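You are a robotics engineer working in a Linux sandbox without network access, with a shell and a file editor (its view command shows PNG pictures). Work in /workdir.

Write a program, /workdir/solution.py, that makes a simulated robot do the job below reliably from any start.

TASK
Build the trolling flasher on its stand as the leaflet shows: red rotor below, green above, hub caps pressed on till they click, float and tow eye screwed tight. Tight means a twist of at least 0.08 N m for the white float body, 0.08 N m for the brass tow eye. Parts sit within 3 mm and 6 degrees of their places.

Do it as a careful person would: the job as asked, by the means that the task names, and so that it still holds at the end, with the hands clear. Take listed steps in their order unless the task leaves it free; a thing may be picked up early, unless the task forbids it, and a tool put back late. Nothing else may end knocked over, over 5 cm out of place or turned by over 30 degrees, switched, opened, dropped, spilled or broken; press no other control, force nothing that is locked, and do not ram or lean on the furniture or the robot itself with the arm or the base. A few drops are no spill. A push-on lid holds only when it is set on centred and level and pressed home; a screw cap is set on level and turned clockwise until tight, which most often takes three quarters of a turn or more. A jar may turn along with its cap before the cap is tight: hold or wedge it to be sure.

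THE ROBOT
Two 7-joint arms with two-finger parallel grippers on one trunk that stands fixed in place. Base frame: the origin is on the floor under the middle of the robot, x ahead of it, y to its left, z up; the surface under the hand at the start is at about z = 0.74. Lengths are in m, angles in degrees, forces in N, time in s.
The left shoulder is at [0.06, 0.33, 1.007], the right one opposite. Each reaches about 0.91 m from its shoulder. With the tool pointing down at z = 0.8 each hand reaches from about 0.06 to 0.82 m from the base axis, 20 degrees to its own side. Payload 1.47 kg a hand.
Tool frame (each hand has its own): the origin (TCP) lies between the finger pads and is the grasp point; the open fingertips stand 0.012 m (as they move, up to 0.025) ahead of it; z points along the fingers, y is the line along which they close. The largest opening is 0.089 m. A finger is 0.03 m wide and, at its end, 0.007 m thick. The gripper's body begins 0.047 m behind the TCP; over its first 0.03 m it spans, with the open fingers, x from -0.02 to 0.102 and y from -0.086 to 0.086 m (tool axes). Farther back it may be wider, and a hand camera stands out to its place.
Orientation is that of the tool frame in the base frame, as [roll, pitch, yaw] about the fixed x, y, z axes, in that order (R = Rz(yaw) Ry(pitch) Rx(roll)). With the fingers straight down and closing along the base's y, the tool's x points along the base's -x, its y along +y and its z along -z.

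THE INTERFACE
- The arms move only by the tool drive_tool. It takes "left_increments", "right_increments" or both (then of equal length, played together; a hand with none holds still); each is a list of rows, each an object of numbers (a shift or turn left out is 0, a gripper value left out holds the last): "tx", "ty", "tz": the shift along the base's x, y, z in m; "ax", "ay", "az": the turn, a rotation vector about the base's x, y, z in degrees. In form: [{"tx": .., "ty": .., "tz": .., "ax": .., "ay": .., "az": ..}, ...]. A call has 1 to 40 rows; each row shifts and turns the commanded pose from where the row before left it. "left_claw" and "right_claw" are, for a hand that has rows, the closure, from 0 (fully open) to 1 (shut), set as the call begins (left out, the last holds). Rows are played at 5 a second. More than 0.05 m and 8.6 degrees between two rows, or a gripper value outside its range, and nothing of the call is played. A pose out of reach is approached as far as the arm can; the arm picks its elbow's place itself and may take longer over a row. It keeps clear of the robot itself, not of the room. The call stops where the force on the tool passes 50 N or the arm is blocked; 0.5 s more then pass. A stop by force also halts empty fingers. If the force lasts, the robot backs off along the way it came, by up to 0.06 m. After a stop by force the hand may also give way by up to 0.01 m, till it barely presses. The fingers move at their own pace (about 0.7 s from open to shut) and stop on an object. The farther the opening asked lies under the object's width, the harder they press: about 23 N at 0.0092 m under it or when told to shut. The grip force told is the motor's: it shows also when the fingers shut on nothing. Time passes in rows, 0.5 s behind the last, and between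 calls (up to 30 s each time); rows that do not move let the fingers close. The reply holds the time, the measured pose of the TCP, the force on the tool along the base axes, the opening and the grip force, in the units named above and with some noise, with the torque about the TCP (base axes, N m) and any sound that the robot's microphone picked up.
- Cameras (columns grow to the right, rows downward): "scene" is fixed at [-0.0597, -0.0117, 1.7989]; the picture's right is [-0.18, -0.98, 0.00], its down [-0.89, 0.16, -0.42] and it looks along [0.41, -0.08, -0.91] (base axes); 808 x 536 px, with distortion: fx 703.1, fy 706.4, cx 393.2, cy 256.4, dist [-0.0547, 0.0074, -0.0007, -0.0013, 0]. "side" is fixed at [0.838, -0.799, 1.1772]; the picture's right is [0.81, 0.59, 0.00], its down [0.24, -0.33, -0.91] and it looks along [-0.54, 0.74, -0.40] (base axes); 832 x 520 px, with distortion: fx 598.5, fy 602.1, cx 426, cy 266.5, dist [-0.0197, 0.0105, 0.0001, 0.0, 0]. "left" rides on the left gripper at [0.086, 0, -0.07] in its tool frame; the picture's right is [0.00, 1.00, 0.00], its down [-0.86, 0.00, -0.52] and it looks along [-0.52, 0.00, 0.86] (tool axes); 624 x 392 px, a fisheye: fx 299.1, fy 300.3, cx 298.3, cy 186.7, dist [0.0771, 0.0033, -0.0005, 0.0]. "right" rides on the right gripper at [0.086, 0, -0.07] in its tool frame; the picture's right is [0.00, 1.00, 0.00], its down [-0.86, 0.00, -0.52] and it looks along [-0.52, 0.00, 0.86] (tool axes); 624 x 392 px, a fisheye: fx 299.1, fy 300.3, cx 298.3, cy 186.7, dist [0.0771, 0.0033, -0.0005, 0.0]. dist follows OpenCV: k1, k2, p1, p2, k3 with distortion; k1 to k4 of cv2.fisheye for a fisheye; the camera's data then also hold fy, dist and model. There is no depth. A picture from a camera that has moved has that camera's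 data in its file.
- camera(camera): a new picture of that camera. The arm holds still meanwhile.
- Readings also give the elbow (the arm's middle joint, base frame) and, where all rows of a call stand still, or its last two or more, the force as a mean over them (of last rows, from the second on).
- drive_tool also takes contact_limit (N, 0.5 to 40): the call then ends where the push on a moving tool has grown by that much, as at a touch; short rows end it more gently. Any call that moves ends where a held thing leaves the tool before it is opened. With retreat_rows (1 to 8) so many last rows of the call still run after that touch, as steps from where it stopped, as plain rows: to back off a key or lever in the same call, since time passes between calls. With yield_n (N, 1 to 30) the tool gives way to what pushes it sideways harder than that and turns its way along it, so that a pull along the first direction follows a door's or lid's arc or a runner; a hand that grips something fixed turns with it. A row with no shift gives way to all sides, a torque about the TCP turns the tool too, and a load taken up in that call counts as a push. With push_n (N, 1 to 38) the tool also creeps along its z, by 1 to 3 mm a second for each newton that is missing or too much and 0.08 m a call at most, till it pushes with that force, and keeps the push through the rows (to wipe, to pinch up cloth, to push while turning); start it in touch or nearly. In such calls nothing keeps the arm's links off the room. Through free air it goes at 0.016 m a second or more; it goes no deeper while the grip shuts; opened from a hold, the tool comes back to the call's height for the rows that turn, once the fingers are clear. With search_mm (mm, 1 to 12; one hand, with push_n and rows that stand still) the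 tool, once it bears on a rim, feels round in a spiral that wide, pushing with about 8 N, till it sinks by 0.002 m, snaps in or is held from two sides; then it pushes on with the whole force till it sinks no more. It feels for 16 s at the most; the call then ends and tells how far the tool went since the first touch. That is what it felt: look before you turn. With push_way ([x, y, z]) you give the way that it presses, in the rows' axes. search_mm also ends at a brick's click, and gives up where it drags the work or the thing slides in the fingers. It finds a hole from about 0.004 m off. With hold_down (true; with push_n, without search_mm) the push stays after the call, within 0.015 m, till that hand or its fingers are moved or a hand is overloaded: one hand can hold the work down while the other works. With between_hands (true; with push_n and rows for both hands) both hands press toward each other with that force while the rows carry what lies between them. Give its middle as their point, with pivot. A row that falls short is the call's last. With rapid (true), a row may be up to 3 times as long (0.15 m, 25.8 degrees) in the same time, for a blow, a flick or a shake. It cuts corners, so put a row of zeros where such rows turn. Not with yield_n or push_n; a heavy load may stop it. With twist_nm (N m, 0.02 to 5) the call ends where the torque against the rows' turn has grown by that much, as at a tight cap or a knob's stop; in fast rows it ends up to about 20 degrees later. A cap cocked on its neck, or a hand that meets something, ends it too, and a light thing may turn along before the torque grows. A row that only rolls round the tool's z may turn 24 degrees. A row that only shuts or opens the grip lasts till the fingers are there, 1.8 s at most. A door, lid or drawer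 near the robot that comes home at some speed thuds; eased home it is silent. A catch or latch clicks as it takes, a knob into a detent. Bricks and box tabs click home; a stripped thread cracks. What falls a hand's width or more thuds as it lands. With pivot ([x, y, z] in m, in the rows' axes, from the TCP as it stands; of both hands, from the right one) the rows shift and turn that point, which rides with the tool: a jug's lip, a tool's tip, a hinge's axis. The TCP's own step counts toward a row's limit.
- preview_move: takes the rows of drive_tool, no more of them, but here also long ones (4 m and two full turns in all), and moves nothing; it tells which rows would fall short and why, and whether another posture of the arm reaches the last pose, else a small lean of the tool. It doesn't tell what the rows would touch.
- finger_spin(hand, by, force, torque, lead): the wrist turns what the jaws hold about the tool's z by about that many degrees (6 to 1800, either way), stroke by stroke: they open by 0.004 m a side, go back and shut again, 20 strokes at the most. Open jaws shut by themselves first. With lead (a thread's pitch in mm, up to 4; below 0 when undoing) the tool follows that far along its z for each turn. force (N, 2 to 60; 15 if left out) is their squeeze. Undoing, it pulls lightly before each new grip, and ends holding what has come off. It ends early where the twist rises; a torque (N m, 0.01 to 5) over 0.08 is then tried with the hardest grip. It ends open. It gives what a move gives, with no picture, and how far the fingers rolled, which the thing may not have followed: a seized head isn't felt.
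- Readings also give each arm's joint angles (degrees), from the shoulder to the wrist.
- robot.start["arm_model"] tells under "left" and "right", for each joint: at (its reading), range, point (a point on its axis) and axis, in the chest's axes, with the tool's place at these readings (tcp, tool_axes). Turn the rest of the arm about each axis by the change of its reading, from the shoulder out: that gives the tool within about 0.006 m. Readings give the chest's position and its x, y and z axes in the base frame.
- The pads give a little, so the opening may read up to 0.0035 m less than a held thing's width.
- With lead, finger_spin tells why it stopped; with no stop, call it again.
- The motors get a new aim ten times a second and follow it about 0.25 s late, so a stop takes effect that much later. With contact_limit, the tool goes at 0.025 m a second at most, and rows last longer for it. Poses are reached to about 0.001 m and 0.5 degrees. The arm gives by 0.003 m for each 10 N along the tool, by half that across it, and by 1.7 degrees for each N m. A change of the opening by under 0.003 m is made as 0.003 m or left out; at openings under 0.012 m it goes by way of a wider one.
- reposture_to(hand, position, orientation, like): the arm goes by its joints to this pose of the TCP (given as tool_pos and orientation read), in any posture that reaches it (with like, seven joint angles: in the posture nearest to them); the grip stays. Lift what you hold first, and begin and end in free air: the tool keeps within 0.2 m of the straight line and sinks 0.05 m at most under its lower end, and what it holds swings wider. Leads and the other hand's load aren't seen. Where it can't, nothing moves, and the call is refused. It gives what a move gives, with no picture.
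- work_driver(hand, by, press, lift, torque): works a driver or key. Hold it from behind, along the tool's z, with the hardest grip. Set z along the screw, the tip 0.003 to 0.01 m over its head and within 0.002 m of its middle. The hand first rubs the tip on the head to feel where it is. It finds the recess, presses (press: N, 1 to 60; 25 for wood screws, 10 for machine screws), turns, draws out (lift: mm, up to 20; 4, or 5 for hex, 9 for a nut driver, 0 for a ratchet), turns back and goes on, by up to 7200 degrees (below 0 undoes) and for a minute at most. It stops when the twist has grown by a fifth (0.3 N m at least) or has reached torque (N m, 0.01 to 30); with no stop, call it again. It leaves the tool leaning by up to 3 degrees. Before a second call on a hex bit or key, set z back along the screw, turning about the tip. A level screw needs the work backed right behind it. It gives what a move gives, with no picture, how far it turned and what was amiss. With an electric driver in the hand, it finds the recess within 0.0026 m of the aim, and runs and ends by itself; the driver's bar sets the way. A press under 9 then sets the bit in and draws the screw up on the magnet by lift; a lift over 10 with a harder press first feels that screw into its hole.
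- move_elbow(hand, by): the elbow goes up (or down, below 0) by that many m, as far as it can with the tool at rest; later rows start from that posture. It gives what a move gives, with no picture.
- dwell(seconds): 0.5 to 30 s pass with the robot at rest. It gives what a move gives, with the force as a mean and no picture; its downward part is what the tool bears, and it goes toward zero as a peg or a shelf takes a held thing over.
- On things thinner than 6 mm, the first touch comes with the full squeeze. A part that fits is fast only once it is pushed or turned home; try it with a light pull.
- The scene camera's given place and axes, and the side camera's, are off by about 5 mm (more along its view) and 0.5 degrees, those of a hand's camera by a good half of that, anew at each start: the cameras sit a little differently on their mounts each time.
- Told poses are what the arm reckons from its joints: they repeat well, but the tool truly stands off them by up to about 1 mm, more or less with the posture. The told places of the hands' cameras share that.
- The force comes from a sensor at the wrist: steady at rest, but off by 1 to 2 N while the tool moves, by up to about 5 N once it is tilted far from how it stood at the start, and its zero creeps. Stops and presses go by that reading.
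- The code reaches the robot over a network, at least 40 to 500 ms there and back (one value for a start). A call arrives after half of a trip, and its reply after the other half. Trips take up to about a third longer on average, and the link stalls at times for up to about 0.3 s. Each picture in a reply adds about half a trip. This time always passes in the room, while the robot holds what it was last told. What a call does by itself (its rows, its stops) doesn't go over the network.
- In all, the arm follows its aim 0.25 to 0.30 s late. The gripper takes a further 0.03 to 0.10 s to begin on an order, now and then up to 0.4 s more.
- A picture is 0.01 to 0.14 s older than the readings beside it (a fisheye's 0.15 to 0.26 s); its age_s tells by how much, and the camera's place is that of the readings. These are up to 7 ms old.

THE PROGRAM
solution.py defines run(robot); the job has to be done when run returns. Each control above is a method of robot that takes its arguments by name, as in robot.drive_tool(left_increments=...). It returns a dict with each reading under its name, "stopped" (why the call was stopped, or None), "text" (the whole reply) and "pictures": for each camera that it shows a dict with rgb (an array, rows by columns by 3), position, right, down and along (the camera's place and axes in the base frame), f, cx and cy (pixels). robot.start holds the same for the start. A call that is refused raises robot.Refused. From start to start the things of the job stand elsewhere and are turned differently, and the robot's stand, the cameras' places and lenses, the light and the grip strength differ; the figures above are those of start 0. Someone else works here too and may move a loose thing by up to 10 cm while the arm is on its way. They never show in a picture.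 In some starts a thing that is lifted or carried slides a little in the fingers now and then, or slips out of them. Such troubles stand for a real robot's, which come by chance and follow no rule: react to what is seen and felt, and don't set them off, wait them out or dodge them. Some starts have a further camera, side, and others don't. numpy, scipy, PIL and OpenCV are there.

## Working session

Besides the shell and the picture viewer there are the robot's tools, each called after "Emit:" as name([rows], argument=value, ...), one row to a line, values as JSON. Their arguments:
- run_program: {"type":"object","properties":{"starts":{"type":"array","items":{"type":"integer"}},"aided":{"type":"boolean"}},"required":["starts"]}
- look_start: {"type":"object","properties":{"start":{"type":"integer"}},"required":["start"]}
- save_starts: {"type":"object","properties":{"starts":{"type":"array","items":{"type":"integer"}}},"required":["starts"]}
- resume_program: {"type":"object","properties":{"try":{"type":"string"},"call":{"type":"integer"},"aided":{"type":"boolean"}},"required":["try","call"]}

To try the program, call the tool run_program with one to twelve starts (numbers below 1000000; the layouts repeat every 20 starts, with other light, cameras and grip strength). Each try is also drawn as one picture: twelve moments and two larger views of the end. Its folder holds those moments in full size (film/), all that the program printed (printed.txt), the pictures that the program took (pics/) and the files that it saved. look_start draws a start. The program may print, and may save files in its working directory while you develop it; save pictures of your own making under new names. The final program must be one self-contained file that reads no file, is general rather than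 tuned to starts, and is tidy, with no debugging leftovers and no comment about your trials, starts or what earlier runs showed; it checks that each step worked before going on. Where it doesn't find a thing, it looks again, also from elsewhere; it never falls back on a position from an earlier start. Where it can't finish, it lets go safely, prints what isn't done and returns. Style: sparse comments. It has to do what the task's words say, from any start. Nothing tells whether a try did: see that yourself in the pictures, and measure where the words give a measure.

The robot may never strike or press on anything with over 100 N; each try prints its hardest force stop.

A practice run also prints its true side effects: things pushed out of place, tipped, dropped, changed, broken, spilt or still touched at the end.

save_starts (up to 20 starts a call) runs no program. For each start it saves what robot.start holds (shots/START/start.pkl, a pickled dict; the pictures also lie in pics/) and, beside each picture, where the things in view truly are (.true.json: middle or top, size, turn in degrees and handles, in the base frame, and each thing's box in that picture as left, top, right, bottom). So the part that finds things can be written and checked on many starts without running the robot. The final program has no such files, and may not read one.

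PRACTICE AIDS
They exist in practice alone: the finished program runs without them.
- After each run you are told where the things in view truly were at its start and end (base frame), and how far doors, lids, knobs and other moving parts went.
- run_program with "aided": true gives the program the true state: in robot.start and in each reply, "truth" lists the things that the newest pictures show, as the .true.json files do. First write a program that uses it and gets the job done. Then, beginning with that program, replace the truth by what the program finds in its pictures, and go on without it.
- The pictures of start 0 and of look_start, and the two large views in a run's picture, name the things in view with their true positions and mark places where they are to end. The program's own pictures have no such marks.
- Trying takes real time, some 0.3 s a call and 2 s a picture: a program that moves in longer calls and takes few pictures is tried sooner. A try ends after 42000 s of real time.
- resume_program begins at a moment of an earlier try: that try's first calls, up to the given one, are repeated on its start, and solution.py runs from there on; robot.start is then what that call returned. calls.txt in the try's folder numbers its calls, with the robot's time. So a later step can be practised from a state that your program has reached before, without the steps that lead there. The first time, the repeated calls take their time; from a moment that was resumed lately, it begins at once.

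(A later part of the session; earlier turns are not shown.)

```bash
cd /workdir && cat src/d_view.py src/e_fit.py
```

```text
# ------------------------------------------------------------------ vision

LUMA_CHROMA = np.array([[0.3, 0.5, 0.2], [1.0, -1.0, 0.0], [0.35, 0.35, -0.7]], np.float32)


# Colours as lines in the plane of log(red / green) and log(blue / green), with the mat's colour as the reference.
MAT_TINT = np.array([-0.14, -0.16, 4.58], np.float32)
TINTS = {MAT: [(-0.16, -0.16), (-0.1, -0.16)],
         GREY: [(0.02, -0.02), (0.12, -0.15)],
         WOOD: [(0.18, -0.3), (0.28, -0.43)],
         GREEN: [(-0.27, -0.3), (-1.2, -0.75), (-0.6, -1.2), (-0.2, -0.45)],
         RED: [(0.6, -0.12), (1.6, -0.25), (1.4, -0.7), (0.75, -0.25)],
         PINK: [(0.38, 0.02), (0.8, 0.22), (1.5, 0.55)],
         GOLD: [(0.15, -0.7), (0.2, -1.7), (0.48, -1.5), (0.33, -0.7)],
         ORANGE: [(0.5, -0.5), (0.8, -0.9)]}


def tint_table():
    grid = np.stack(np.meshgrid(*[(np.arange(256) - 128) / 64] * 2, indexing='ij'), -1)
    far = np.full((256, 256, HOLE + 1), 99.0)
    for colour, line in TINTS.items():
        for a, b in itertools.pairwise(np.array(line)):
            s = np.clip((grid - a) @ (b - a) / norm(b - a) ** 2, 0, 1)
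            far[..., colour] = np.minimum(far[..., colour], np.linalg.norm(grid - a - s[..., None] * (b - a), axis=2))
    share = np.exp((far.min(2, keepdims=True) - far) / 0.025)
    return (share / share.sum(2, keepdims=True)).astype(np.float32)


TINT_TABLE = tint_table()


def tints(rgb):
    log = np.log(cv2.GaussianBlur(rgb.astype(np.float32), (0, 0), 0.6) + 8)
    return np.dstack([log[..., 0] - log[..., 1], log[..., 2] - log[..., 1], log[..., 1]])


def colour_cast(pictures):
    t = np.vstack([tints(p['rgb'])[::4, ::4].reshape(-1, 3) for p in pictures])
    mat = (t[:, 0] < -0.04) & (t[:, 0] > -0.35) & (np.abs(t[:, 1] + 0.16) < 0.15) & (t[:, 2] > 3.8)
    return np.median(t[mat], 0) - MAT_TINT if mat.sum() > 200 else np.zeros(3, np.float32)


def sample(image, uv):
    flat = uv.reshape(-1, 1, 2).astype(np.float32)
    flat = np.pad(flat, ((0, -len(flat) % 64), (0, 0), (0, 0))).reshape(-1, 64, 2)
    out = cv2.remap(image, flat, None, cv2.INTER_LINEAR, borderMode=cv2.BORDER_REPLICATE)
    return out.reshape(-1, *image.shape[2:])[:uv.size // 2].reshape(*uv.shape[:-1], *image.shape[2:])


class View:
    """A picture with the camera's pose. `blockers` are (shape, pose) pairs known to stand in it."""

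    def __init__(self, picture, cast=0.0):
        axes = np.array([picture['right'], picture['down'], picture['along']], float).T
        self.T = pose(Rotation.from_matrix(axes).as_matrix(), picture['position'])
        self.focal = np.array([picture['f'], picture['fy']], float)
        self.centre = np.array([picture['cx'], picture['cy']], float)
        self.dist = np.array(picture['dist'], float)
        self.fisheye = picture['model'] == 'fisheye'
        self.rgb = np.asarray(picture['rgb'])
        self.size = np.array(self.rgb.shape[1::-1])
        self.signal = cv2.GaussianBlur(self.rgb.astype(np.float32), (0, 0), 0.5) @ LUMA_CHROMA.T
        self.cast, self.blockers = cast, []
        self.claimed = np.zeros((*self.rgb.shape[:2], HOLE + 1), bool)

    def shares(self):
        """For each pixel, how far it belongs to each colour."""
        t = tints(self.rgb) - self.cast
        i = np.clip(t[..., :2] * 64 + 128.5, 0, 255).astype(np.uint8)
        shares = TINT_TABLE[i[..., 0], i[..., 1]]
        shares[..., PALE] = shares[..., GREY] * np.clip((t[..., 2] - 3.6) / 0.4, 0, 1)
        return shares

    @property
    def eye(self):
        return self.T[:3, 3]

    def stretch(self, t):
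        k, s = self.dist, t * t
        if self.fisheye:
            return 1 + s * (k[0] + s * (k[1] + s * (k[2] + s * k[3])))
        return 1 + s * (k[0] + s * k[1])

    def project(self, points):
        q = (points - self.eye) @ self.T[:3, :3]
        r = np.hypot(q[..., 0], q[..., 1]) + 1e-12
        t = np.arctan2(r, q[..., 2])
        t = np.minimum(t, 1.6) if self.fisheye else np.tan(np.minimum(t, 1.0))
        return q[..., :2] * (t * self.stretch(t) / r)[..., None] * self.focal + self.centre

    def rays(self, uv):
        xy = (np.asarray(uv, float) - self.centre) / self.focal
        r = np.hypot(xy[..., 0], xy[..., 1]) + 1e-12
        t = r
        for _ in range(10):
            t = r / self.stretch(t)
        t = t if self.fisheye else np.arctan(t)
        return np.concatenate([xy * (np.sin(t) / r)[..., None], np.cos(t)[..., None]], -1) @ self.T[:3, :3].T

    def on_level(self, uv, z):
        ray = self.rays(uv)
        return self.eye + ray * ((z - self.eye[2]) / np.minimum(ray[..., 2], -1e-3))[..., None]

    def shows(self, points, margin=3, sunk=0.8 * MM):
        uv = self.project(points)
        ok = ((uv > margin) & (uv < self.size - 1 - margin)).all(-1)
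        for shape, T in self.blockers:
            eye, local = apply(inv(T), self.eye), apply(inv(T), points)
            near = ok & (np.linalg.norm(np.cross(unit(local - eye), shape.middle - eye), axis=1) < shape.radius)
            if near.any():
                ok[near] = ~shape.hides(eye, local[near], -sunk)
        return ok

    def cover(self, shape, T, samples=1500):
        """Pixels that the shape covers, its colour there, and the area (square mm) that each stands for."""
        uv = self.project(apply(T, shape.vertices))
        size = norm(apply(T, shape.middle) - self.eye) / self.focal[0]
        step = max(1, round(shape.radius / size / math.sqrt(samples)))
        low, high = np.maximum(uv.min(0) - 2, 0) // step * step, np.minimum(uv.max(0) + 3, self.size)
        uv = np.mgrid[int(low[0]):max(int(high[0]), int(low[0])):step, int(low[1]):max(int(high[1]), int(low[1])):step]
        uv = uv.reshape(2, -1).T
        rays = self.rays(uv)
        depths = shape.depths(apply(inv(T), self.eye), rays @ T[:3, :3])
        i = np.flatnonzero(np.isfinite(depths.min(1)))
        i = i[self.shows(self.eye + rays[i] * depths[i].min(1)[:, None])]
        return uv[i], shape.colours[depths[i].argmin(1)], (step * size / MM) ** 2

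    def agreement(self, uv, colours):
        u, v = np.clip(uv[..., 0], 0, self.size[0] - 1), np.clip(uv[..., 1], 0, self.size[1] - 1)
        return np.where(self.claimed[v, u, colours] | (u != uv[..., 0]) | (v != uv[..., 1]), 0,
                        2 * self.shares[v, u, colours] - 1)

    def claim(self, shape, T):
        """Marks the shape's pixels as explained."""
        for vertices, colour in shape.solids:
            points = apply(T, vertices)
            if ((points - self.eye) @ self.T[:3, 2]).min() > 0.01:
                mask = np.zeros(self.rgb.shape[:2], np.uint8)
                hull = cv2.convexHull(self.project(points).round().astype(np.int32))
                cv2.polylines(cv2.fillConvexPoly(mask, hull, 1), [hull], True, 1, 4)
                for c in {PINK: (PINK, RED), GREY: (GREY, PALE), ORANGE: (ORANGE, GOLD)}.get(colour, (colour,)):
                    self.claimed[..., c] |= mask > 0


class Outline:
    """The edges of a shape that a view shows, and where the picture has them."""

    def __init__(self, view, shape, T):
        eye = apply(inv(T), view.eye)
        ray = unit(shape.edge - eye)
        f1, f2 = (ray * shape.n1).sum(1), (ray * shape.n2).sum(1)
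        limb = f1 * f2 < 0
        i = np.flatnonzero(limb | (shape.sharp & (np.maximum(f1, f2) < -0.12)))
        i = i[np.abs((ray[i] * shape.along[i]).sum(1)) < 0.95]
        i = i[~shape.hides(eye, shape.edge[i])]
        self.possible = shape.weight[i].sum()
        i = i[view.shows(apply(T, shape.edge[i]))]
        side = unit(np.cross(shape.along[i], ray[i]))
        side *= np.where((side * (shape.n1[i] + shape.n2[i])).sum(1) < 0, -1, 1)[:, None]
        self.view, self.index = view, i
        self.points, self.side = shape.edge[i], side
        self.colour, self.weight = shape.edge_colour[i], shape.weight[i]
        self.outer = limb[i] & ~shape.hides(eye, self.points + side * 0.7 * MM, 1.0)
        self.uv = view.project(apply(T, self.points))
        self.tangent = unit(view.project(apply(T, self.points + shape.along[i] * 0.1 * MM)) - self.uv)
        self.across = self.tangent[:, ::-1] * [1, -1]
        step = ((view.project(apply(T, self.points + side * 0.1 * MM)) - self.uv) * self.across).sum(1)
        self.across *= np.sign(step)[:, None]
        self.scale = np.abs(step) / (0.1 * MM)

    def measure(self, reach):
        """Sets each point's offset (pixels) to the likeliest edge within reach, and that edge's strength."""
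        s = np.arange(-reach - 1.5, reach + 1.6, 0.5)
        line = self.uv[:, None] + self.across[:, None] * s[:, None]
        colours = sum(sample(self.view.signal, line + k * self.tangent[:, None]) for k in (-1, 0, 1)) / 3
        slope = np.linalg.norm(colours[:, 3:] - colours[:, :-3], axis=2) / (0.4 + colours[:, 2:-1, 0] / 200)
        s = (s[3:] + s[:-3])[1:-1] / 2
        before, here, after = slope[:, :-2], slope[:, 1:-1], slope[:, 2:]
        merit = np.where((here >= before) & (here > after), np.sqrt(here), 0) * np.exp(-(s / reach) ** 2)
        k = merit.argmax(1)
        n = np.arange(len(k))
        a, b, c = before[n, k], here[n, k], after[n, k]
        self.offset = s[k] + np.clip(0.25 * (a - c) / np.minimum(a - 2 * b + c, -1e-6), -0.3, 0.3)
        self.strength = np.where(merit[n, k] > 0, np.clip((b - 3) / 15, 0, 1), 0)


def refine(shape, T, views, reaches=(6, 4, 3, 2, 2), slack=(20, 20, 20, 40, 40, 40), axes=None, play=0.0,
           pivot=None, inner=0.6):
    """Moves the pose until the shape's edges lie on those of the pictures.

    `slack` is how far (mm, degrees) it may be off, along and about `axes`;
    `play` is how far (mm) the cameras may disagree with each other.
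    """
    start, count = T, len(views)
    pivot = shape.middle if pivot is None else pivot
    A = np.kron(np.eye(2), np.eye(3) if axes is None else axes)
    prior = A @ np.diag(1 / (np.array(slack) * np.repeat([MM, np.pi / 180], 3)) ** 2) @ A.T
    offsets = np.zeros((count, 3))
    for reach in reaches:
        middle = apply(T, pivot)
        rows, misses, weights = [], [], []
        for k, view in enumerate(views):
            line = Outline(view, shape, shifted(T, offsets[k]))
            if len(line.uv) < 4:
                continue
            line.measure(reach)
            side = line.side @ T[:3, :3].T
            J = np.zeros((len(side), 6 + 3 * count))
            J[:, :3] = J[:, 6 + 3 * k:9 + 3 * k] = side
            J[:, 3:6] = np.cross(apply(T, line.points) - middle, side)
            rows.append(J * line.scale[:, None])
            misses.append(line.offset)
            weights.append(line.weight * line.strength * np.where(line.outer, 1.0, inner))
        if not rows:
            break
        J, miss, weight = np.vstack(rows), np.concatenate(misses), np.concatenate(weights)
        P = np.eye(6 + 3 * count) / (max(play, 1e-3) * MM) ** 2
        P[:6, :6] = prior
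        away = np.r_[middle - apply(start, pivot), np.radians(turn_of(T @ inv(start))), offsets.ravel()]
        x = np.zeros(len(P))
        for width in (0.6, 0.3, 0.2):
            w = weight / (1 + ((miss - J @ x) / (width * reach)) ** 2) ** 2 / 0.8 ** 2
            x = np.linalg.solve((J.T * w) @ J + P, (J.T * w) @ miss - P @ away)
        T = shifted(turned(T, turn(np.degrees(x[3:6])), middle), x[:3])
        offsets += x[6:].reshape(-1, 3)
    return T, offsets


MOUNT = pose(Rotation.from_euler('xyz', [-31.14, 0, 90], degrees=True).as_matrix(), [0.0863, 0, -0.0705])
KNUCKLES = Shape([(box((-20, 20), (-90, 90), (-47, -21)), GREY)], spacing=20)


def calibrate(pictures, opening):
    """Where a hand's camera truly sits in the tool frame, from the open fingers in its pictures."""
    view = View(dict(pictures[0], rgb=np.mean([p['rgb'] for p in pictures], 0)))
    view.T, view.blockers = MOUNT, [(KNUCKLES, np.eye(4))]
    fingers = finger_shape(opening)
    line = Outline(view, fingers, np.eye(4))
    points, across = line.points[line.outer][::2], line.across[line.outer][::2]
    best = np.zeros(3)
    for step, probe in ((2 * MM, 4), (0.5 * MM, 1.5)):
        shifts = best + step * box(*[range(-4, 5)] * 3)
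        uv = view.project(points + shifts[:, None])
        contrast = sample(view.signal, uv + probe * across)[..., 0] - sample(view.signal, uv - probe * across)[..., 0]
        best = shifts[contrast.clip(-5, 15).mean(1).argmax()]
    T = refine(fingers, pose(None, best), [view], (3, 2, 2, 1.5), (3, 3, 3, 0.25, 0.25, 0.25), pivot=view.eye, inner=0)[0]
    return inv(T) @ MOUNT
```

```bash
cd /workdir && cat src/f_find.py src/g_room.py src/h_arm.py
```

```text
# ----------------------------------------------------------- finding parts

TABLE = 0.74


def orientations(axes, spins, period=360, along=Z):
    """Rotations that point `along` all round the sphere, each with several turns about it."""
    k = np.arange(axes)
    tilt, azimuth = np.arccos(1 - 2 * k / (axes - 1)), k * 2.39996
    spin = Rotation.from_rotvec(np.outer(np.arange(spins) * period / spins, Z), degrees=True).as_matrix()
    R = Rotation.from_euler('yz', np.c_[tilt, azimuth]).as_matrix()[:, None] @ spin
    return R.reshape(-1, 3, 3) @ (np.eye(3) if along is Z else swing(along, Z))


class Kind:
    """A sort of part. `core` (mm) is the middle of its thickest piece, which has the colour `colour`."""

    def __init__(self, name, shape, colour, core, girth, turns, spin):
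        self.name, self.shape, self.colour = name, shape, colour
        self.core, self.girth, self.turns, self.spin = np.array(core) * MM, girth, turns, spin
        rng, probes = np.random.default_rng(0), []
        for c in set(shape.colours):
            skin = shape.skin[shape.skin[:, 6] == c]
            probes.append(skin[rng.permutation(len(skin))[:44]])
            probes[-1][:, 7] *= skin[:, 7].sum() / probes[-1][:, 7].sum() / MM ** 2 * (0.5 if c == PALE else 1)
        self.probes = np.vstack(probes)


class Thing:
    def __init__(self, kind, T, merit=0.0):
        self.kind, self.shape, self.T, self.merit = kind, kind.shape, T, merit

    @property
    def core(self):
        return apply(self.T, self.kind.core)


VANE_TURNS, DISC_TURNS = orientations(260, 12, along=X), orientations(60, 1)
KINDS = {kind.name: kind for kind in [
    Kind('keel', KEEL, GOLD, (0, 0, 16), (4, 20), orientations(150, 8, 180), 180),
    Kind('bead', BEAD, PINK, (0, 0, 6), (3, 10), DISC_TURNS, 0),
    Kind('float', FLOAT, PALE, (0, 0, 25), (8, 20), orientations(500, 1), 0),
    Kind('eye', EYE, GOLD, (0, 0, 17), (2.8, 16), orientations(80, 6, 180), 180),
    *[kind for name, colour in (('red', RED), ('green', GREEN)) for kind in (
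        Kind(name + ' hub', hub_shape(colour), colour, (0, 0, 7), (7, 34), DISC_TURNS, 90),
        Kind(name + ' cap', cap_shape(colour), colour, (0, 0, 2), (7, 28), DISC_TURNS, 0),
        Kind(name + ' vane', vane_shape(colour), colour, (1.5, 0, 4), (3, 13), VANE_TURNS, 360))]]}


def judge(shape, T, views, offsets=None):
    """How well the pictures bear a pose out: a merit, and the shares of its colours and of its edges that are there."""
    merit, sums = 0.0, np.full(4, 1e-6)
    for k, view in enumerate(views):
        S = T if offsets is None else shifted(T, offsets[k])
        uv, colours, area = view.cover(shape, S)
        weight = area * np.where(colours == PALE, 0.5, 1)
        agree = view.agreement(uv, colours) @ weight
        line = Outline(view, shape, S)
        found = length = 0
        if len(line.uv) > 3:
            line.measure(2)
            weights = line.weight * shape.spacing * np.where(line.outer | (line.colour == HOLE), 1, 0.5)
            found, length = (line.strength * np.exp(-(line.offset / 0.9) ** 2)) @ weights, weights.sum()
        merit += agree + 3 * (found - 0.4 * length)
        sums += [agree, weight.sum(), found, length]
    return merit / len(views), (1 + sums[0] / sums[1]) / 2, sums[2] / sums[3]


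def rough_merit(kind, R, core, views):
    """Colour agreement for many poses at once, given by rotation and place of the core."""
    points = core[:, None] + (kind.probes[:, :3] - kind.core) @ R.transpose(0, 2, 1)
    normals = kind.probes[:, 3:6] @ R.transpose(0, 2, 1)
    merit = 0
    for view in views:
        facing = np.maximum(normals @ unit(view.eye - core.mean(0)), 0)
        agree = view.agreement((view.project(points) + 0.5).astype(int), kind.probes[:, 6].astype(int))
        merit = merit + (agree * facing) @ kind.probes[:, 7]
    return merit / len(views) - 60 * np.maximum(0, TABLE - points[..., 2].min(1) - 2 * MM) / MM


def guesses(kind, core, views, count=6):
    """Distinct poses near a place that the colours speak for, best first."""
    rng = np.random.default_rng(0)
    lowest = ((kind.shape.vertices - kind.core) @ kind.turns[:, 2].T).min(0) + core[2]
    R = kind.turns[lowest > min(TABLE - 0.015, np.quantile(lowest, 0.8))]
    merit = rough_merit(kind, R, np.tile(core, (len(R), 1)), views)
    found = []
    while len(found) < count and merit.max() > -1e9:
        best = R[merit.argmax()]
        alike = R[:, :, 2] @ best[:, 2] > 0.85
        if kind.spin > 90:
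            side = R[:, :, 0] @ best[:, 0]
            alike &= (np.abs(side) if kind.spin == 180 else side) > 0.85
        merit[alike] = -np.inf
        place = core
        for size in (1, 1, 0.7, 0.5, 0.3, 0.2):
            steps = rng.normal(size=(40, 6)) * size * (np.arange(40) > 0)[:, None]
            tried = Rotation.from_rotvec(steps[:, :3] * 8, degrees=True).as_matrix() @ best
            places = place + steps[:, 3:] * 2.5 * MM
            value = rough_merit(kind, tried, places, views)
            best, place = tried[value.argmax()], places[value.argmax()]
        found.append((value.max(), pose(best, place - best @ kind.core)))
    return sorted(found, key=lambda f: -f[0])


def best_spin(kind, T, views):
    """A hub's turn about its axis: where its four holes are darkest."""
    spins = np.arange(0, 90, 3.0)
    a = np.radians(spins[:, None] + 90 * np.arange(4)).ravel()
    up = (views[0].eye - T[:3, 3]) @ T[:3, 2] > 0
    points = apply(T, np.c_[HOLE_RADIUS * np.cos(a), HOLE_RADIUS * np.sin(a), np.full(len(a), 0.0115 * up)])
    light = 0
    for view in views:
        seen = view.shows(points) & ~kind.shape.hides(apply(inv(T), view.eye), apply(inv(T), points))
        value = np.log(sample(view.signal, view.project(points))[:, 0] + 8)
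        if seen.any():
            light = light + np.where(seen, value - value[seen].mean(), 0)
    light = np.broadcast_to(light, len(a)).reshape(-1, 4).sum(1)
    return T @ pose(turn(Z * spins[sum(np.roll(light, k) for k in range(-3, 4)).argmin()]))


def identify(kinds, core, views, known=None):
    """The kind and pose that explain the pictures best near a place."""
    rough = [(value, kind, T) for kind in kinds for value, T in guesses(kind, core, views)]
    rough = sorted(rough, key=lambda r: -r[0])
    rough = [(kind, T) for value, kind, T in rough[:6] if value >= rough[0][0] - 0.35 * abs(rough[0][0])]
    best = None
    for kind, T in rough + ([(known.kind, known.T)] if known else []):
        T = refine(kind.shape, T, views, (4, 3, 2), (5, 5, 5, 20, 20, 20), play=0.7)[0]
        if kind.spin == 90:
            T = best_spin(kind, T, views)
        T, offsets = refine(kind.shape, T, views, (2.5, 2, 2), (5, 5, 5, 20, 20, 20), play=0.7)
        merit, colours, edges = judge(kind.shape, T, views, offsets)
        merit -= 60 * max(0, TABLE - apply(T, kind.shape.vertices)[:, 2].min() - 2 * MM) / MM
        if colours > 0.7 and edges > 0.3 and (best is None or merit > best.merit):
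            best = Thing(kind, T, merit)
    return best


def views_of(point, views, count=5):
    seeing = [v for v in views if v.shows(point[None], 10)[0]]
    return sorted(seeing, key=lambda v: norm(v.eye - point))[:count]


def patches(colour, views, allowed):
    """Middles and half widths (mm) of the unexplained patches of a colour, widest first."""
    depth = []
    for view in views:
        share = view.shares[..., colour] + (view.shares[..., ORANGE] if colour == PALE else 0)
        mask = cv2.morphologyEx(((share > 0.5) & ~view.claimed[..., colour]).astype(np.uint8), cv2.MORPH_CLOSE,
                                np.ones((3, 3)))
        depth.append(cv2.GaussianBlur(cv2.distanceTransform(mask, cv2.DIST_L2, 5), (0, 0), 1))

    def width(points):
        widths = np.full((len(views), len(points)), np.nan)
        for view, d, row in zip(views, depth, widths):
            far = np.linalg.norm(points - view.eye, axis=1)
            if far.min() < 0.45:
                seen = view.shows(points, 6) & (far < 0.45)
                row[seen] = (sample(d, view.project(points)) * far / view.focal[0] / MM)[seen]
        count = np.isfinite(widths).sum(0)
        return np.where(count > 1, (np.nansum(np.sqrt(widths), 0) / np.maximum(count, 1)) ** 2, 0)

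    found = []
    for view, d in zip(views, depth):
        v, u = np.nonzero((d == cv2.dilate(d, np.ones((15, 15)))) & (d > (6 if colour == PALE else 2)))
        rough = view.on_level(np.c_[u, v], TABLE + 0.015)
        for k in np.flatnonzero(allowed(rough) & (np.linalg.norm(rough - view.eye, axis=1) < 0.42)):
            if any(norm(np.cross(p - view.eye, unit(rough[k] - view.eye))) < (w + 3) * MM for p, w in found):
                continue
            points = view.on_level(np.c_[u, v][k], TABLE + np.arange(3, 60, 3) * MM)
            points = points[width(points).argmax()] + 2 * MM * box(*[range(-2, 3)] * 3)
            widths = width(points)
            if widths.max() > 2.8 and allowed(points[widths.argmax()][None])[0]:
                found.append((points[widths.argmax()], widths.max()))
    return sorted(found, key=lambda f: -f[1])


def find_things(kinds, views, allowed):
    things = []
    for colour in (RED, GREEN, PINK, PALE, GOLD):
        tried = []
        while any(kind.colour == colour for kind in kinds):
            before = len(things)
            for core, width in patches(colour, views, allowed):
                fitting = [k for k in kinds if k.colour == colour and k.girth[0] < width < k.girth[1]]
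                near = views_of(core, views)
                taken = any(t.shape.distance(apply(inv(t.T), core[None]))[0] < 2 * MM for t in things)
                if not fitting or len(near) < 2 or taken or any(norm(core - p) < 5 * MM for p in tried):
                    continue
                tried.append(core)
                thing = identify(fitting, core, near)
                if thing and thing.merit > 60:
                    things.append(thing)
                    for view in views:
                        view.claim(thing.shape, thing.T)
            if len(things) == before:
                break
    return things


# ---------------------------------------------------------------- the room

class Ground:
    """The table seen from above, as several pictures show it together."""

    CELL, CORNER, SIZE = 0.004, np.array([0.1, -0.8]), (225, 425)

    def __init__(self, views):
        self.xy = np.moveaxis(np.indices(self.SIZE), 0, -1) * self.CELL + self.CORNER
        points = np.dstack([self.xy, np.full(self.SIZE, TABLE + 0.008)]).reshape(-1, 3)
        seen = np.zeros((len(points), 3), np.float32)
        for view in views:
            uv = view.project(points).round().astype(int)
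            ok = ((uv >= 0) & (uv < view.size)).all(1)
            if view.fisheye:
                ok &= np.linalg.norm(points - view.eye, axis=1) < 0.55
            seen[ok] += view.shares[uv[ok, 1], uv[ok, 0]][:, [MAT, WOOD, GREY]]
        mat, wood, grey = np.moveaxis(seen.reshape(*self.SIZE, 3), -1, 0)
        self.wood = (wood > 0.5) & (wood > mat)
        self.mat = (mat > 0.5) & (mat > 0.15 * grey) & ~self.wood
        self.grey = (grey > 0.5) & ~self.mat & ~self.wood

    def cells(self, points):
        i = np.clip(((points[..., :2] - self.CORNER) / self.CELL + 0.5).astype(int), 0, np.array(self.SIZE) - 1)
        return i[..., 0], i[..., 1]

    def local(self, T):
        return np.moveaxis((self.xy - T[:2, 3]) @ T[:2, :2], -1, 0)

    def match(self, inside, outside, x, y, yaws):
        """Best pose of a rectangle that is filled with one thing and bordered by another, and how well it fits."""
        half = int((math.hypot(max(np.abs(x)), y) + 0.03) / self.CELL)
        grid = np.moveaxis(np.mgrid[-half:half + 1, -half:half + 1], 0, -1) * self.CELL
        best = (-1, None)
        for yaw in yaws:
            a, b = np.moveaxis(grid @ turn(Z * yaw)[:2, :2], -1, 0)
            out = np.maximum(np.maximum(x[0] - a, a - x[1]), np.abs(b) - y)
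            fit = 0
            for image, kernel in ((inside, (out < 0) & (out > -0.04)), (outside, (out > 0) & (out < 0.02) & (a < x[2]))):
                fit = fit + cv2.filter2D(image.astype(np.float32), -1, kernel / kernel.sum() / 2,
                                         borderType=cv2.BORDER_CONSTANT)
            i = np.unravel_index(fit.argmax(), fit.shape)
            if fit[i] > best[0]:
                best = (fit[i], pose(turn(Z * yaw), [*self.xy[i], TABLE]))
        return best

    def trays(self):
        found, wood = [], self.wood.copy()
        for _ in range(2):
            fit, T = self.match(wood, self.mat, (-0.1175, 0.1175, 1), 0.1325, range(-42, 43, 6))
            a, b = self.local(T)
            wood[(np.abs(a) < 0.14) & (np.abs(b) < 0.15)] = False
            if fit > 0.55:
                found.append(T)
        return sorted(found, key=lambda T: -T[1, 3])

    def stand(self):
        fit, T = self.match(self.grey, self.mat | self.wood, (-0.06, 0.06, 1), 0.06, range(0, 90, 6))
        return T if fit > 0.7 else None

    def heights(self):
        """Height map of the tall things round the work: leaflet, bin and wall."""
        clear = cv2.morphologyEx((self.mat | self.wood).astype(np.uint8), cv2.MORPH_OPEN, np.ones((4, 4)))
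        clear = cv2.morphologyEx(clear, cv2.MORPH_CLOSE, np.ones((38, 38)), borderValue=0)
        middle = np.median(self.xy[self.wood & (self.xy[..., 0] < 0.75)][:, 0])
        height = np.where((cv2.dilate(1 - clear, np.ones((7, 7))) > 0) & (self.xy[..., 0] > middle), 0.12, 0)
        fit, leaflet = self.match(self.grey & (self.xy[..., 0] > middle), self.mat, (0, 0.06, 0.02), 0.21,
                                  range(-24, 25, 2))
        a, b = self.local(leaflet)
        zone = (a > -0.03) & (a < 0.3) & (np.abs(b) < 0.26)
        height[zone] = np.where(np.abs(b) < 0.225, np.clip((a + 0.006) * 1.73, 0, 0.29), 0)[zone]
        left = self.xy[0, np.flatnonzero(clear.sum(0) > 10).max(), 1]
        height[self.xy[..., 1] > left + 0.01] = 2
        clear[(a > -0.005) & (np.abs(b) < 0.225)] = 0
        return TABLE + height, clear > 0


def fit_flat(shape, T, views, turns):
    """Fits a thing that stands on the table, trying each of the turns that its outline leaves open."""
    near = views_of(apply(T, shape.middle), views, 6)
    fits = [refine(shape, T @ pose(turn(Z * a)), near, (6, 4, 3, 2), (8, 8, 0.7, 0.2, 0.2, 8), play=0.7) for a in turns]
    return max(((judge(shape, T, near, offsets), T) for T, offsets in fits), key=lambda f: f[0][2])


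# -------------------------------------------------------------------- arms

HOME = np.array([0, 0, 0, 110, 0, 70, 0.0])
DOWN = np.diag([-1.0, 1.0, -1.0])


def lean_and_yaw(R):
    """Splits tool orientations into a lean from straight down (rotation vector) and a yaw."""
    z = R[..., 2]
    axis = np.cross(-Z, z)
    lean = unit(axis + 1e-9 * X) * np.degrees(np.arctan2(np.linalg.norm(axis, axis=-1), -z[..., 2]))[..., None]
    upright = Rotation.from_rotvec(-lean, degrees=True).as_matrix() @ R @ DOWN
    return lean, np.degrees(np.arctan2(upright[..., 1, 0], upright[..., 0, 0]))


class Chain:
    """Kinematics of one arm, for many postures at once."""

    def __init__(self, model, chest):
        self.at, self.range = np.array(model['at']), np.array(model['range'])
        self.axes = unit(np.array(model['axis'])) @ chest[:3, :3].T
        self.points = apply(chest, np.array(model['point']))
        self.tool = chest @ pose(Rotation.from_matrix(np.array(model['tool_axes']).T).as_matrix(), model['tcp'])
        self.skew = np.array([np.cross(np.eye(3), a) for a in self.axes])
        self.shoulder = self.points[0]
        T, _, axes = self.forward(HOME[None])
        self.home_azimuth = heading(T[0, :3, 3] - self.shoulder)
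        self.home_yaw = lean_and_yaw(T[0, :3, :3])[1]
        self.sense = np.sign(axes[0, [0, 6], 2])

    def forward(self, q):
        a = np.radians(q - self.at)[..., None, None]
        turns = np.eye(3) + np.sin(a) * self.skew + (1 - np.cos(a)) * (self.skew @ self.skew)
        R, p = np.broadcast_to(np.eye(3), (len(q), 3, 3)), np.zeros((len(q), 3))
        points, axes = np.empty((len(q), 7, 3)), np.empty((len(q), 7, 3))
        for i in range(7):
            points[:, i], axes[:, i] = R @ self.points[i] + p, R @ self.axes[i]
            R = R @ turns[:, i]
            p = points[:, i] - R @ self.points[i]
        T = np.zeros((len(q), 4, 4))
        T[:, :3, :3], T[:, :3, 3], T[:, 3, 3] = R @ self.tool[:3, :3], R @ self.tool[:3, 3] + p, 1
        return T, points, axes

    def azimuth(self, T):
        wrist = T[..., :3, 3] - 0.22 * T[..., :3, 2] - self.shoulder
        return np.degrees(np.arctan2(wrist[..., 1], wrist[..., 0]))

    def roll(self, T):
        """Yaw of the tool from the middle of the wrist's range."""
        return wrap(lean_and_yaw(T[..., :3, :3])[1] - self.home_yaw - self.azimuth(T) + self.home_azimuth)

    def solve(self, goals, steps=16):
        """Elbow-up postures for the tool poses, and a cost for each (infinite where out of reach)."""
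        q = np.tile(HOME, (len(goals), 1))
        q[:, 0] = self.sense[0] * wrap(self.azimuth(goals) - self.home_azimuth)
        q[:, 6] = self.sense[1] * self.roll(goals)
        for _ in range(steps):
            T, points, axes = self.forward(q)
            miss = np.c_[goals[:, :3, 3] - T[:, :3, 3],
                         0.2 * Rotation.from_matrix(goals[:, :3, :3] @ T[:, :3, :3].transpose(0, 2, 1)).as_rotvec()]
            J = np.concatenate([np.cross(axes, T[:, None, :3, 3] - points), 0.2 * axes], 2)
            pull = np.array([0, 0, 2e-5, 0, 3e-6, 0, 0])
            H = J @ J.transpose(0, 2, 1) + np.diag(pull + 1e-4)
            step = np.linalg.solve(H, J @ miss[..., None] - (10 * pull * np.radians(q))[..., None])[..., 0]
            step *= np.minimum(1, 0.5 / (np.abs(step).max(1, keepdims=True) + 1e-9))
            q = np.clip(q + np.degrees(step), self.range[:, 0], self.range[:, 1])
        room = np.minimum(q - self.range[:, 0], self.range[:, 1] - q)
        cost = (np.maximum(0, 1 - room / 45) ** 2).sum(1) * 2 + np.maximum(0, 1 - q[:, 5] / 35) ** 2 * 2
        cost += (q[:, 4] / 110) ** 2
        bad = (np.linalg.norm(miss, axis=1) > 0.004) | (room.min(1) < 12) | (q[:, 5] < 8)
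        return q, np.where(bad, np.inf, cost)

    def sweep(self, A, B, count):
        """Poses from A to B along a straight line, turning the way that the wrist can."""
        s = np.arange(1, count + 1)[:, None] / count
        (lean_a, yaw_a), (lean_b, yaw_b) = lean_and_yaw(A[:3, :3]), lean_and_yaw(B[:3, :3])
        about = self.roll(B) - self.roll(A) + self.azimuth(B) - self.azimuth(A)
        yaw = yaw_a + s * (about + wrap(yaw_b - yaw_a - about))
        T = np.tile(np.eye(4), (count, 1, 1))
        T[:, :3, :3] = (Rotation.from_rotvec(lean_a + s * (lean_b - lean_a), degrees=True)
                        * Rotation.from_rotvec(yaw * Z, degrees=True)).as_matrix() @ DOWN
        T[:, :3, 3] = A[:3, 3] + s * (B[:3, 3] - A[:3, 3])
        return T
```

```bash
cd /workdir && cat dev/util.py dev/logwrap.py dev/build.sh tmp/d1.py dev/dims.py dev/e4.py
```

```text
import sys,glob,json,pickle,time; sys.path.insert(0,'/workdir/dev')
from sol import *
np.set_printoptions(precision=2,suppress=True,linewidth=170)
def loadpic(f):
    d=json.load(open(f[:-3]+'json')); d['rgb']=cv2.imread(f)[...,::-1].copy(); return d
def load(f):
    c=View(loadpic(f)); c.name=f.split('/')[-1][:-4]; c.T0=c.T.copy(); return c
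def crop(c,T,half=0.04,n=300,items=(),gamma=0.75,up=None,label=None):
    T=np.asarray(T,float); a=unit(T-c.eye); up=Z if abs(a[2])<0.97 else -c.T[:3,1]; r=unit(np.cross(a,up)); d=np.cross(a,r)
    g=np.linspace(-half,half,n); A,B=np.meshgrid(g,g)
    uv=c.project(T+A.reshape(-1,1)*r+B.reshape(-1,1)*d).reshape(n,n,2).astype(np.float32)
    im=cv2.remap(c.rgb,uv[...,0],uv[...,1],cv2.INTER_CUBIC); im=(255*(im/255.)**gamma).astype(np.uint8)
    for shape,S in items:
        o=Outline(c,shape,S); P=apply(S,o.points)-c.eye; P=P*(norm(T-c.eye)/(P@a))[:,None]+c.eye-T
        for p,ou in zip(P,o.outer):
            x,y=(p@r+half)/(2*half)*(n-1),(p@d+half)/(2*half)*(n-1)
            cv2.circle(im,(int(x*16),int(y*16)),12,(0,255,255) if ou else (255,0,255),-1,cv2.LINE_AA,4)
    cv2.putText(im,label or getattr(c,'name',''),(2,12),0,0.4,(255,255,0))
    return im
def ortho(c,O,u,v,xr,yr,ppm=8,gamma=0.75):
    """picture on the plane O + x u + y v (mm ranges), with a 5 mm grid of dots"""
    xs=np.arange(xr[0],xr[1],1/ppm); ys=np.arange(yr[1],yr[0],-1/ppm); A,B=np.meshgrid(xs,ys)
    uv=c.project(O+MM*(A[...,None]*u+B[...,None]*v)).astype(np.float32)
    im=cv2.remap(c.rgb,uv[...,0],uv[...,1],cv2.INTER_CUBIC); im=(255*(im/255.)**gamma).astype(np.uint8)
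    for x in range(int(np.ceil(xr[0]/5))*5,xr[1],5):
        for y in range(int(np.ceil(yr[0]/5))*5,yr[1],5):
            cv2.circle(im,(int((x-xr[0])*ppm),int((yr[1]-y)*ppm)),2 if x==0 or y==0 else 1,(0,255,255) if x%10==0 and y%10==0 else (0,0,255),-1)
    return im
def save(f,rows):
    w=max(sum(i.shape[1] for i in r) for r in rows); out=[]
    for r in rows:
        h=max(i.shape[0] for i in r)
        x=np.hstack([np.pad(i,((0,h-i.shape[0]),(0,0),(0,0))) for i in r]); out.append(np.pad(x,((0,0),(0,w-x.shape[1]),(0,0))))
    cv2.imwrite(f,np.vstack(out)[...,::-1])
def readlog(run):
    out=[]
    with open(run+'/log.pkl','rb') as f:
        while True:
            try: out.append(pickle.load(f))
            except EOFError: break
    F=sorted(glob.glob(run+'/pics/*.png')); P={}
    for f in F:
        n,c=f.split('/')[-1][:-4].split('_',1); P.setdefault(c,[]).append(f)
    for name,args,reply,t in out:
        if isinstance(reply,dict):
            for c,d in reply.get('pictures',{}).items():
                if P.get(c): d['file']=P[c].pop(0)
    return out
def withrgb(d):
    d=dict(d); d['rgb']=cv2.imread(d['file'])[...,::-1].copy(); return d
def toolpose(r,h): return pose(Rotation.from_euler('xyz',r[h+'_orientation'],degrees=True).as_matrix(),r[h+'_tool_pos'])
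def surveyrun(s): return glob.glob(f'/workdir/runs/00[56]_start{s}')[0]
def surveydata(s):
    L=readlog(surveyrun(s)); out={h:[] for h in HANDS}; truth={}
    for name,args,r,t in L:
        if 'left_tool_pos' in r: last=r
        for h in HANDS:
            if h in r.get('pictures',{}): out[h].append((withrgb(r['pictures'][h]),toolpose(last,h),last[h+'_opening']))
        for th in r.get('truth',[]): truth[th['name'],tuple(th['centre'])]=th
    return out,list(truth.values())
def surveyviews(s):
    D,truth=surveydata(s); M=pickle.load(open('/workdir/tmp/mounts.pkl','rb')); V=[]
    for h in HANDS:
        cast=colour_cast([d[0] for d in D[h][1:]])
        for p,T,o in D[h][1:]:
            v=View(p,cast); tool=v.T@inv(MOUNT); v.T=tool@M[s,h]; v.blockers=[(finger_shape(88.8),tool),(KNUCKLES,tool)]; v.hand=h; v.name=p['file'].split('/')[-1][:-4]; V.append(v)
    return V,truth

PAL=np.array([(255,0,0),(0,255,0),(255,100,255),(255,255,0),(255,150,0),(190,190,190),(50,50,50),(110,80,40),(0,70,70),(0,0,0)],np.float32)
def labels(v):
    s=v.shares; return (s@PAL).clip(0,255).astype(np.uint8)
def surveyworld(s):
    V,truth=surveyviews(s); H,clear,trays,st,things=pickle.load(open(f'/workdir/tmp/world{s}.pkl','rb'))
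    for v in V: v.blockers+=[(TRAY,T) for T in trays]+[(STAND,st)]
    return V,truth,trays,st,[Thing(KINDS[n],T,m) for n,T,m in things]


# ---- development only
import pickle as _pickle, time as _time, traceback as _tb


class _Logged:
    def __init__(self, robot):
        self.robot, self.Refused, self.start = robot, robot.Refused, robot.start
        self.file = open('log.pkl', 'wb')
        self.n = 0
        self.keep('start', {}, robot.start)

    def keep(self, name, args, reply):
        if isinstance(reply, dict):
            reply = dict(reply)
            if 'pictures' in reply:
                reply['pictures'] = {k: {a: b for a, b in v.items() if a != 'rgb'} for k, v in reply['pictures'].items()}
        _pickle.dump((name, args, reply, _time.process_time()), self.file)
        self.file.flush()

    def __getattr__(self, name):
        def call(**args):
            try:
                reply = getattr(self.robot, name)(**args)
            except self.robot.Refused as e:
                self.keep(name, args, str(e))
                self.n += 1
                raise
            self.keep(name, args, reply)
            self.n += 1
            if isinstance(reply, dict) and 'time' in reply:
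                _state['time'] = reply['time']
            _state['n'] = self.n
            return reply
        return call


_state = {'n': 0, 'time': 0}
_run = run


def note(*what):
    with open('notes.txt', 'a') as f, np.printoptions(precision=2, suppress=True, linewidth=200):
        print(f"[{_state['n']} t{_state['time']:.0f} c{_time.process_time():.0f}]", *[round(w, 3) if isinstance(w, float) else w for w in what], file=f)


def run(robot):
    try:
        _run(_Logged(robot))
    except Exception:
        note(_tb.format_exc())
        print(_tb.format_exc()[-700:])
    print('cpu', round(_time.process_time()), 'calls', _state['n'])
#!/bin/bash
cd /workdir; cat src/[a-z]_*.py > dev/sol.py
import sys; sys.path.insert(0,'dev')
from util import *
NAME={'red rotor hub':'red hub','green rotor hub':'green hub','red hub cap':'red cap','red leaf vane':'red vane','green leaf vane':'green vane','pink spacer bead':'bead','yellow keel weight':'keel'}
WANT={'keel':1,'bead':3,'float':1,'eye':1,'red hub':1,'green hub':1,'red cap':1,'green cap':1,'red vane':4,'green vane':4}
for s in map(int,sys.argv[1:]):
    V,truth=surveyviews(s); t0=time.process_time()
    p=loadpic(sorted(glob.glob(surveyrun(s)+'/pics/*scene.png'))[-1]); G=Ground(V+[View(p,colour_cast([p]))])
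    trays=[fit_flat(TRAY,T,V,(0,180)) for T in G.trays()]; st=fit_flat(STAND,G.stand(),V,(0,90)); H,clear=G.heights()
    ts=[t for t in truth if t['name']=='rigging stand'][0]
    msg=f"{s} trays {[(round(heading(T[:3,0])),round(j[2],2)) for j,T in trays]} stand {wrap(heading(st[1][:3,0])-ts['yaw'],180):.1f} {st[0][2]:.2f}"
    for v in V:
        v.blockers+=[(TRAY,T) for _,T in trays]+[(STAND,st[1])]; v.claim(STAND,st[1])
    t1=time.process_time()
    things=find_things(list(KINDS.values()),V,lambda p:clear[G.cells(p)])
    print(msg,f'{t1-t0:.1f}s {time.process_time()-t1:.1f}s',{k:sum(t.kind.name==k for t in things)-n for k,n in WANT.items() if sum(t.kind.name==k for t in things)!=n})
    for t in truth:
        if t['name'] not in NAME: continue
        c=[x for x in things if x.kind.name==NAME[t['name']]]
        if not c: continue
        x=min(c,key=lambda x:norm(apply(x.T,x.shape.middle)-t['centre'])); e=(apply(x.T,x.shape.middle)-t['centre'])/MM; tl=angle(x.T[:3,2],Z); d=tl-t['tilt']
        if x.kind.name=='bead': d=min(abs(d),abs(180-tl-t['tilt']))
        dy=wrap(heading(x.T[:3,0])-t['yaw'],x.kind.spin) if x.kind.spin and (t['tilt']<10 or x.kind.spin==360) else 0
        if norm(e)>3.5 or abs(d)>6 or abs(dy)>5: print('   BAD',x.kind.name,t['centre'],e,round(tl),t['tilt'],round(dy),round(x.merit))
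    pickle.dump((H,clear,[T for _,T in trays],st[1],[(t.kind.name,t.T,t.merit) for t in things]),open(f'tmp/world{s}.pkl','wb'))
from util import *
from scipy.spatial import cKDTree
def fitdims(build,d0,items,iters=5,reach=(5,4,3,2,2,2),play=1.0,sig=2.0,keep=None,fixed=False):
    """items: list of [T, views, kw]; returns dims, poses, offsets"""
    names=list(d0); d=np.array([d0[k] for k in names],float); dini=d.copy()
    mk=lambda d,kw: build(**dict(zip(names,d)),**kw)
    for it in range(iters):
        Js=[];rs=[];ws=[];blocks=[]; offs=[]
        for item in items:
            T,V,kw=item; sh=mk(d,kw)
            if fixed: off=np.zeros((len(V),3))
            else: T,off=refine(sh,T,V,(reach[it],)*2+(2,),play=play)
            item[0]=T; offs.append(off)
            pert=[mk(d+0.15*np.eye(len(d))[k],kw) for k in range(len(d))]
            Jd=[];Jp=[]
            for k,(v,o) in enumerate(zip(V,off)):
                S=shifted(T,o); l=Outline(v,sh,S)
                if len(l.uv)<3: continue
                l.measure(reach[it]); J=np.zeros((len(l.uv),len(d))); w=l.weight*l.strength
                if keep: w=w*keep(l)
                for j,p in enumerate(pert):
                    m=Outline(v,p,S); dist,i=cKDTree(np.c_[m.points/MM,m.side*3]).query(np.c_[l.points/MM,l.side*3])
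                    J[:,j]=np.clip(((m.uv[i]-l.uv)*l.across).sum(1)/0.15,-8,8)*(dist<1.5)*(np.abs(np.linalg.norm(m.points[i]-l.points,axis=1))>1e-9)
                side=l.side@T[:3,:3].T; K=np.zeros((len(side),6+3*len(V))); K[:,:3]=K[:,6+3*k:9+3*k]=side*MM; K[:,3:6]=np.cross(apply(T,l.points)-T[:3,3],side)*0.01
                Jd.append(J); Jp.append(K*l.scale[:,None]*(not fixed)); rs.append(l.offset); ws.append(w/(1+(l.offset/(0.35*reach[it]))**2)**2)
            Js.append(np.vstack(Jd)); blocks.append(np.vstack(Jp))
        from scipy.linalg import block_diag
        J=np.c_[np.vstack(Js),block_diag(*blocks)]; r=np.concatenate(rs); w=np.concatenate(ws)
        P=np.eye(J.shape[1])*0.01; P[:len(d),:len(d)]=np.eye(len(d))/sig**2
        k=len(d)
        for b in blocks: P[k+6:k+b.shape[1],k+6:k+b.shape[1]]=np.eye(b.shape[1]-6)/play**2; k+=b.shape[1]
        H=(J.T*w)@J/0.36+P; g=(J.T*w)@r/0.36; g[:len(d)]-=(d-dini)/sig**2
        x=np.linalg.solve(H,g); d=d+x[:len(d)]
    sd=np.sqrt(np.diag(np.linalg.inv(H)))
    print('rms',round(float(np.sqrt((w*r*r).sum()/w.sum())),3),' '.join(f'{n}={v:.2f}({s:.2f})' for n,v,s in zip(names,d,sd)))
    return [(mk(d,kw),T,V,o) for (T,V,kw),o in zip(items,offs)]
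def show(res,half,n=320):
    return [[crop(v,apply(T,sh.middle),half,n,[(sh,shifted(T,o))]) for v,o in zip(V,off)] for sh,T,V,off in res]
def run(robot):
    st = robot.start
    chest = pose(np.array(st['chest axes']).T, st['chest position'])
    ch = {h: Chain(st['arm_model'][h], chest) for h in HANDS}
    cur = {}
    def read(r):
        for h in HANDS: cur[h] = pose(Rotation.from_euler('xyz', r[h + '_orientation'], degrees=True).as_matrix(), r[h + '_tool_pos'])
        note(r['stopped'], r['left_joint angles'], r['right_joint angles'])
    read(st)
    def go(**goals):
        n = max(max(math.ceil(gap(T, cur[h])[0] / 0.07), math.ceil(gap(T, cur[h])[1] / 20)) for h, T in goals.items())
        kw = {}
        for h, T in goals.items():
            P = [cur[h]] + list(ch[h].sweep(cur[h], T, n))
            kw[h + '_increments'] = [dict(zip(('tx', 'ty', 'tz', 'ax', 'ay', 'az'), map(float, np.r_[B[:3, 3] - A[:3, 3], turn_of(B @ inv(A))]))) for A, B in zip(P, P[1:])] + [{}]
        read(robot.drive_tool(rapid=True, **kw))
    def tilt(p): return pointing_down(180, p) @ pose(turn(Y * 15))
    cap = [t['centre'] for t in st['truth'] if t['name'] == 'red hub cap']
    stand = [t['centre'] for t in st['truth'] if t['name'] == 'rigging stand']
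    for h, y in (('left', 0.36), ('right', -0.40)):
        T = tilt([0.42, y, 0.97]); q = ch[h].solve(T[None])[0][0]
        read(robot.reposture_to(hand=h, position=T[:3, 3].tolist(), orientation=Rotation.from_matrix(T[:3, :3]).as_euler('xyz', degrees=True).tolist(), like=q.tolist()))
        note(h, 'asked', q)
    r = robot.camera(camera='scene'); v = View(r['pictures']['scene'])
    xs, ys = np.meshgrid(np.arange(0.1, 0.9, 0.004), np.arange(-0.7, 0.8, 0.004), indexing='ij')
    im = sample(v.rgb, v.project(np.stack([xs, ys, np.full_like(xs, 0.752)], -1)))
    hsv = cv2.cvtColor(im, cv2.COLOR_RGB2HSV)
    wood = cv2.morphologyEx(cv2.morphologyEx(((hsv[..., 0] > 10) & (hsv[..., 0] < 22) & (hsv[..., 1] > 75) & (hsv[..., 1] < 175) & (hsv[..., 2] > 90)).astype(np.uint8), cv2.MORPH_CLOSE, np.ones((7, 7))), cv2.MORPH_OPEN, np.ones((25, 25)))
    wood = wood.astype(bool) & (xs < 0.7)
    mid = np.array([xs[wood].mean(), (ys[wood].max() + ys[wood].min()) / 2, 0])
    if not (0.35 < mid[0] < 0.58 and -0.15 < mid[1] < 0.18): note('odd', mid); mid = np.array([0.47, 0.05, 0])
    note('mid', mid, cap, stand)
    for dx, dy in ((0.03, 0.39), (-0.06, 0.39), (-0.06, 0.24), (0.03, 0.24), (0.03, 0.09), (-0.06, 0.09)):
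        go(left=tilt(mid + [dx, dy, 0.94]), right=tilt(mid + [dx, dy - 0.48, 0.94]))
        robot.camera(camera='left'); robot.camera(camera='right')
```

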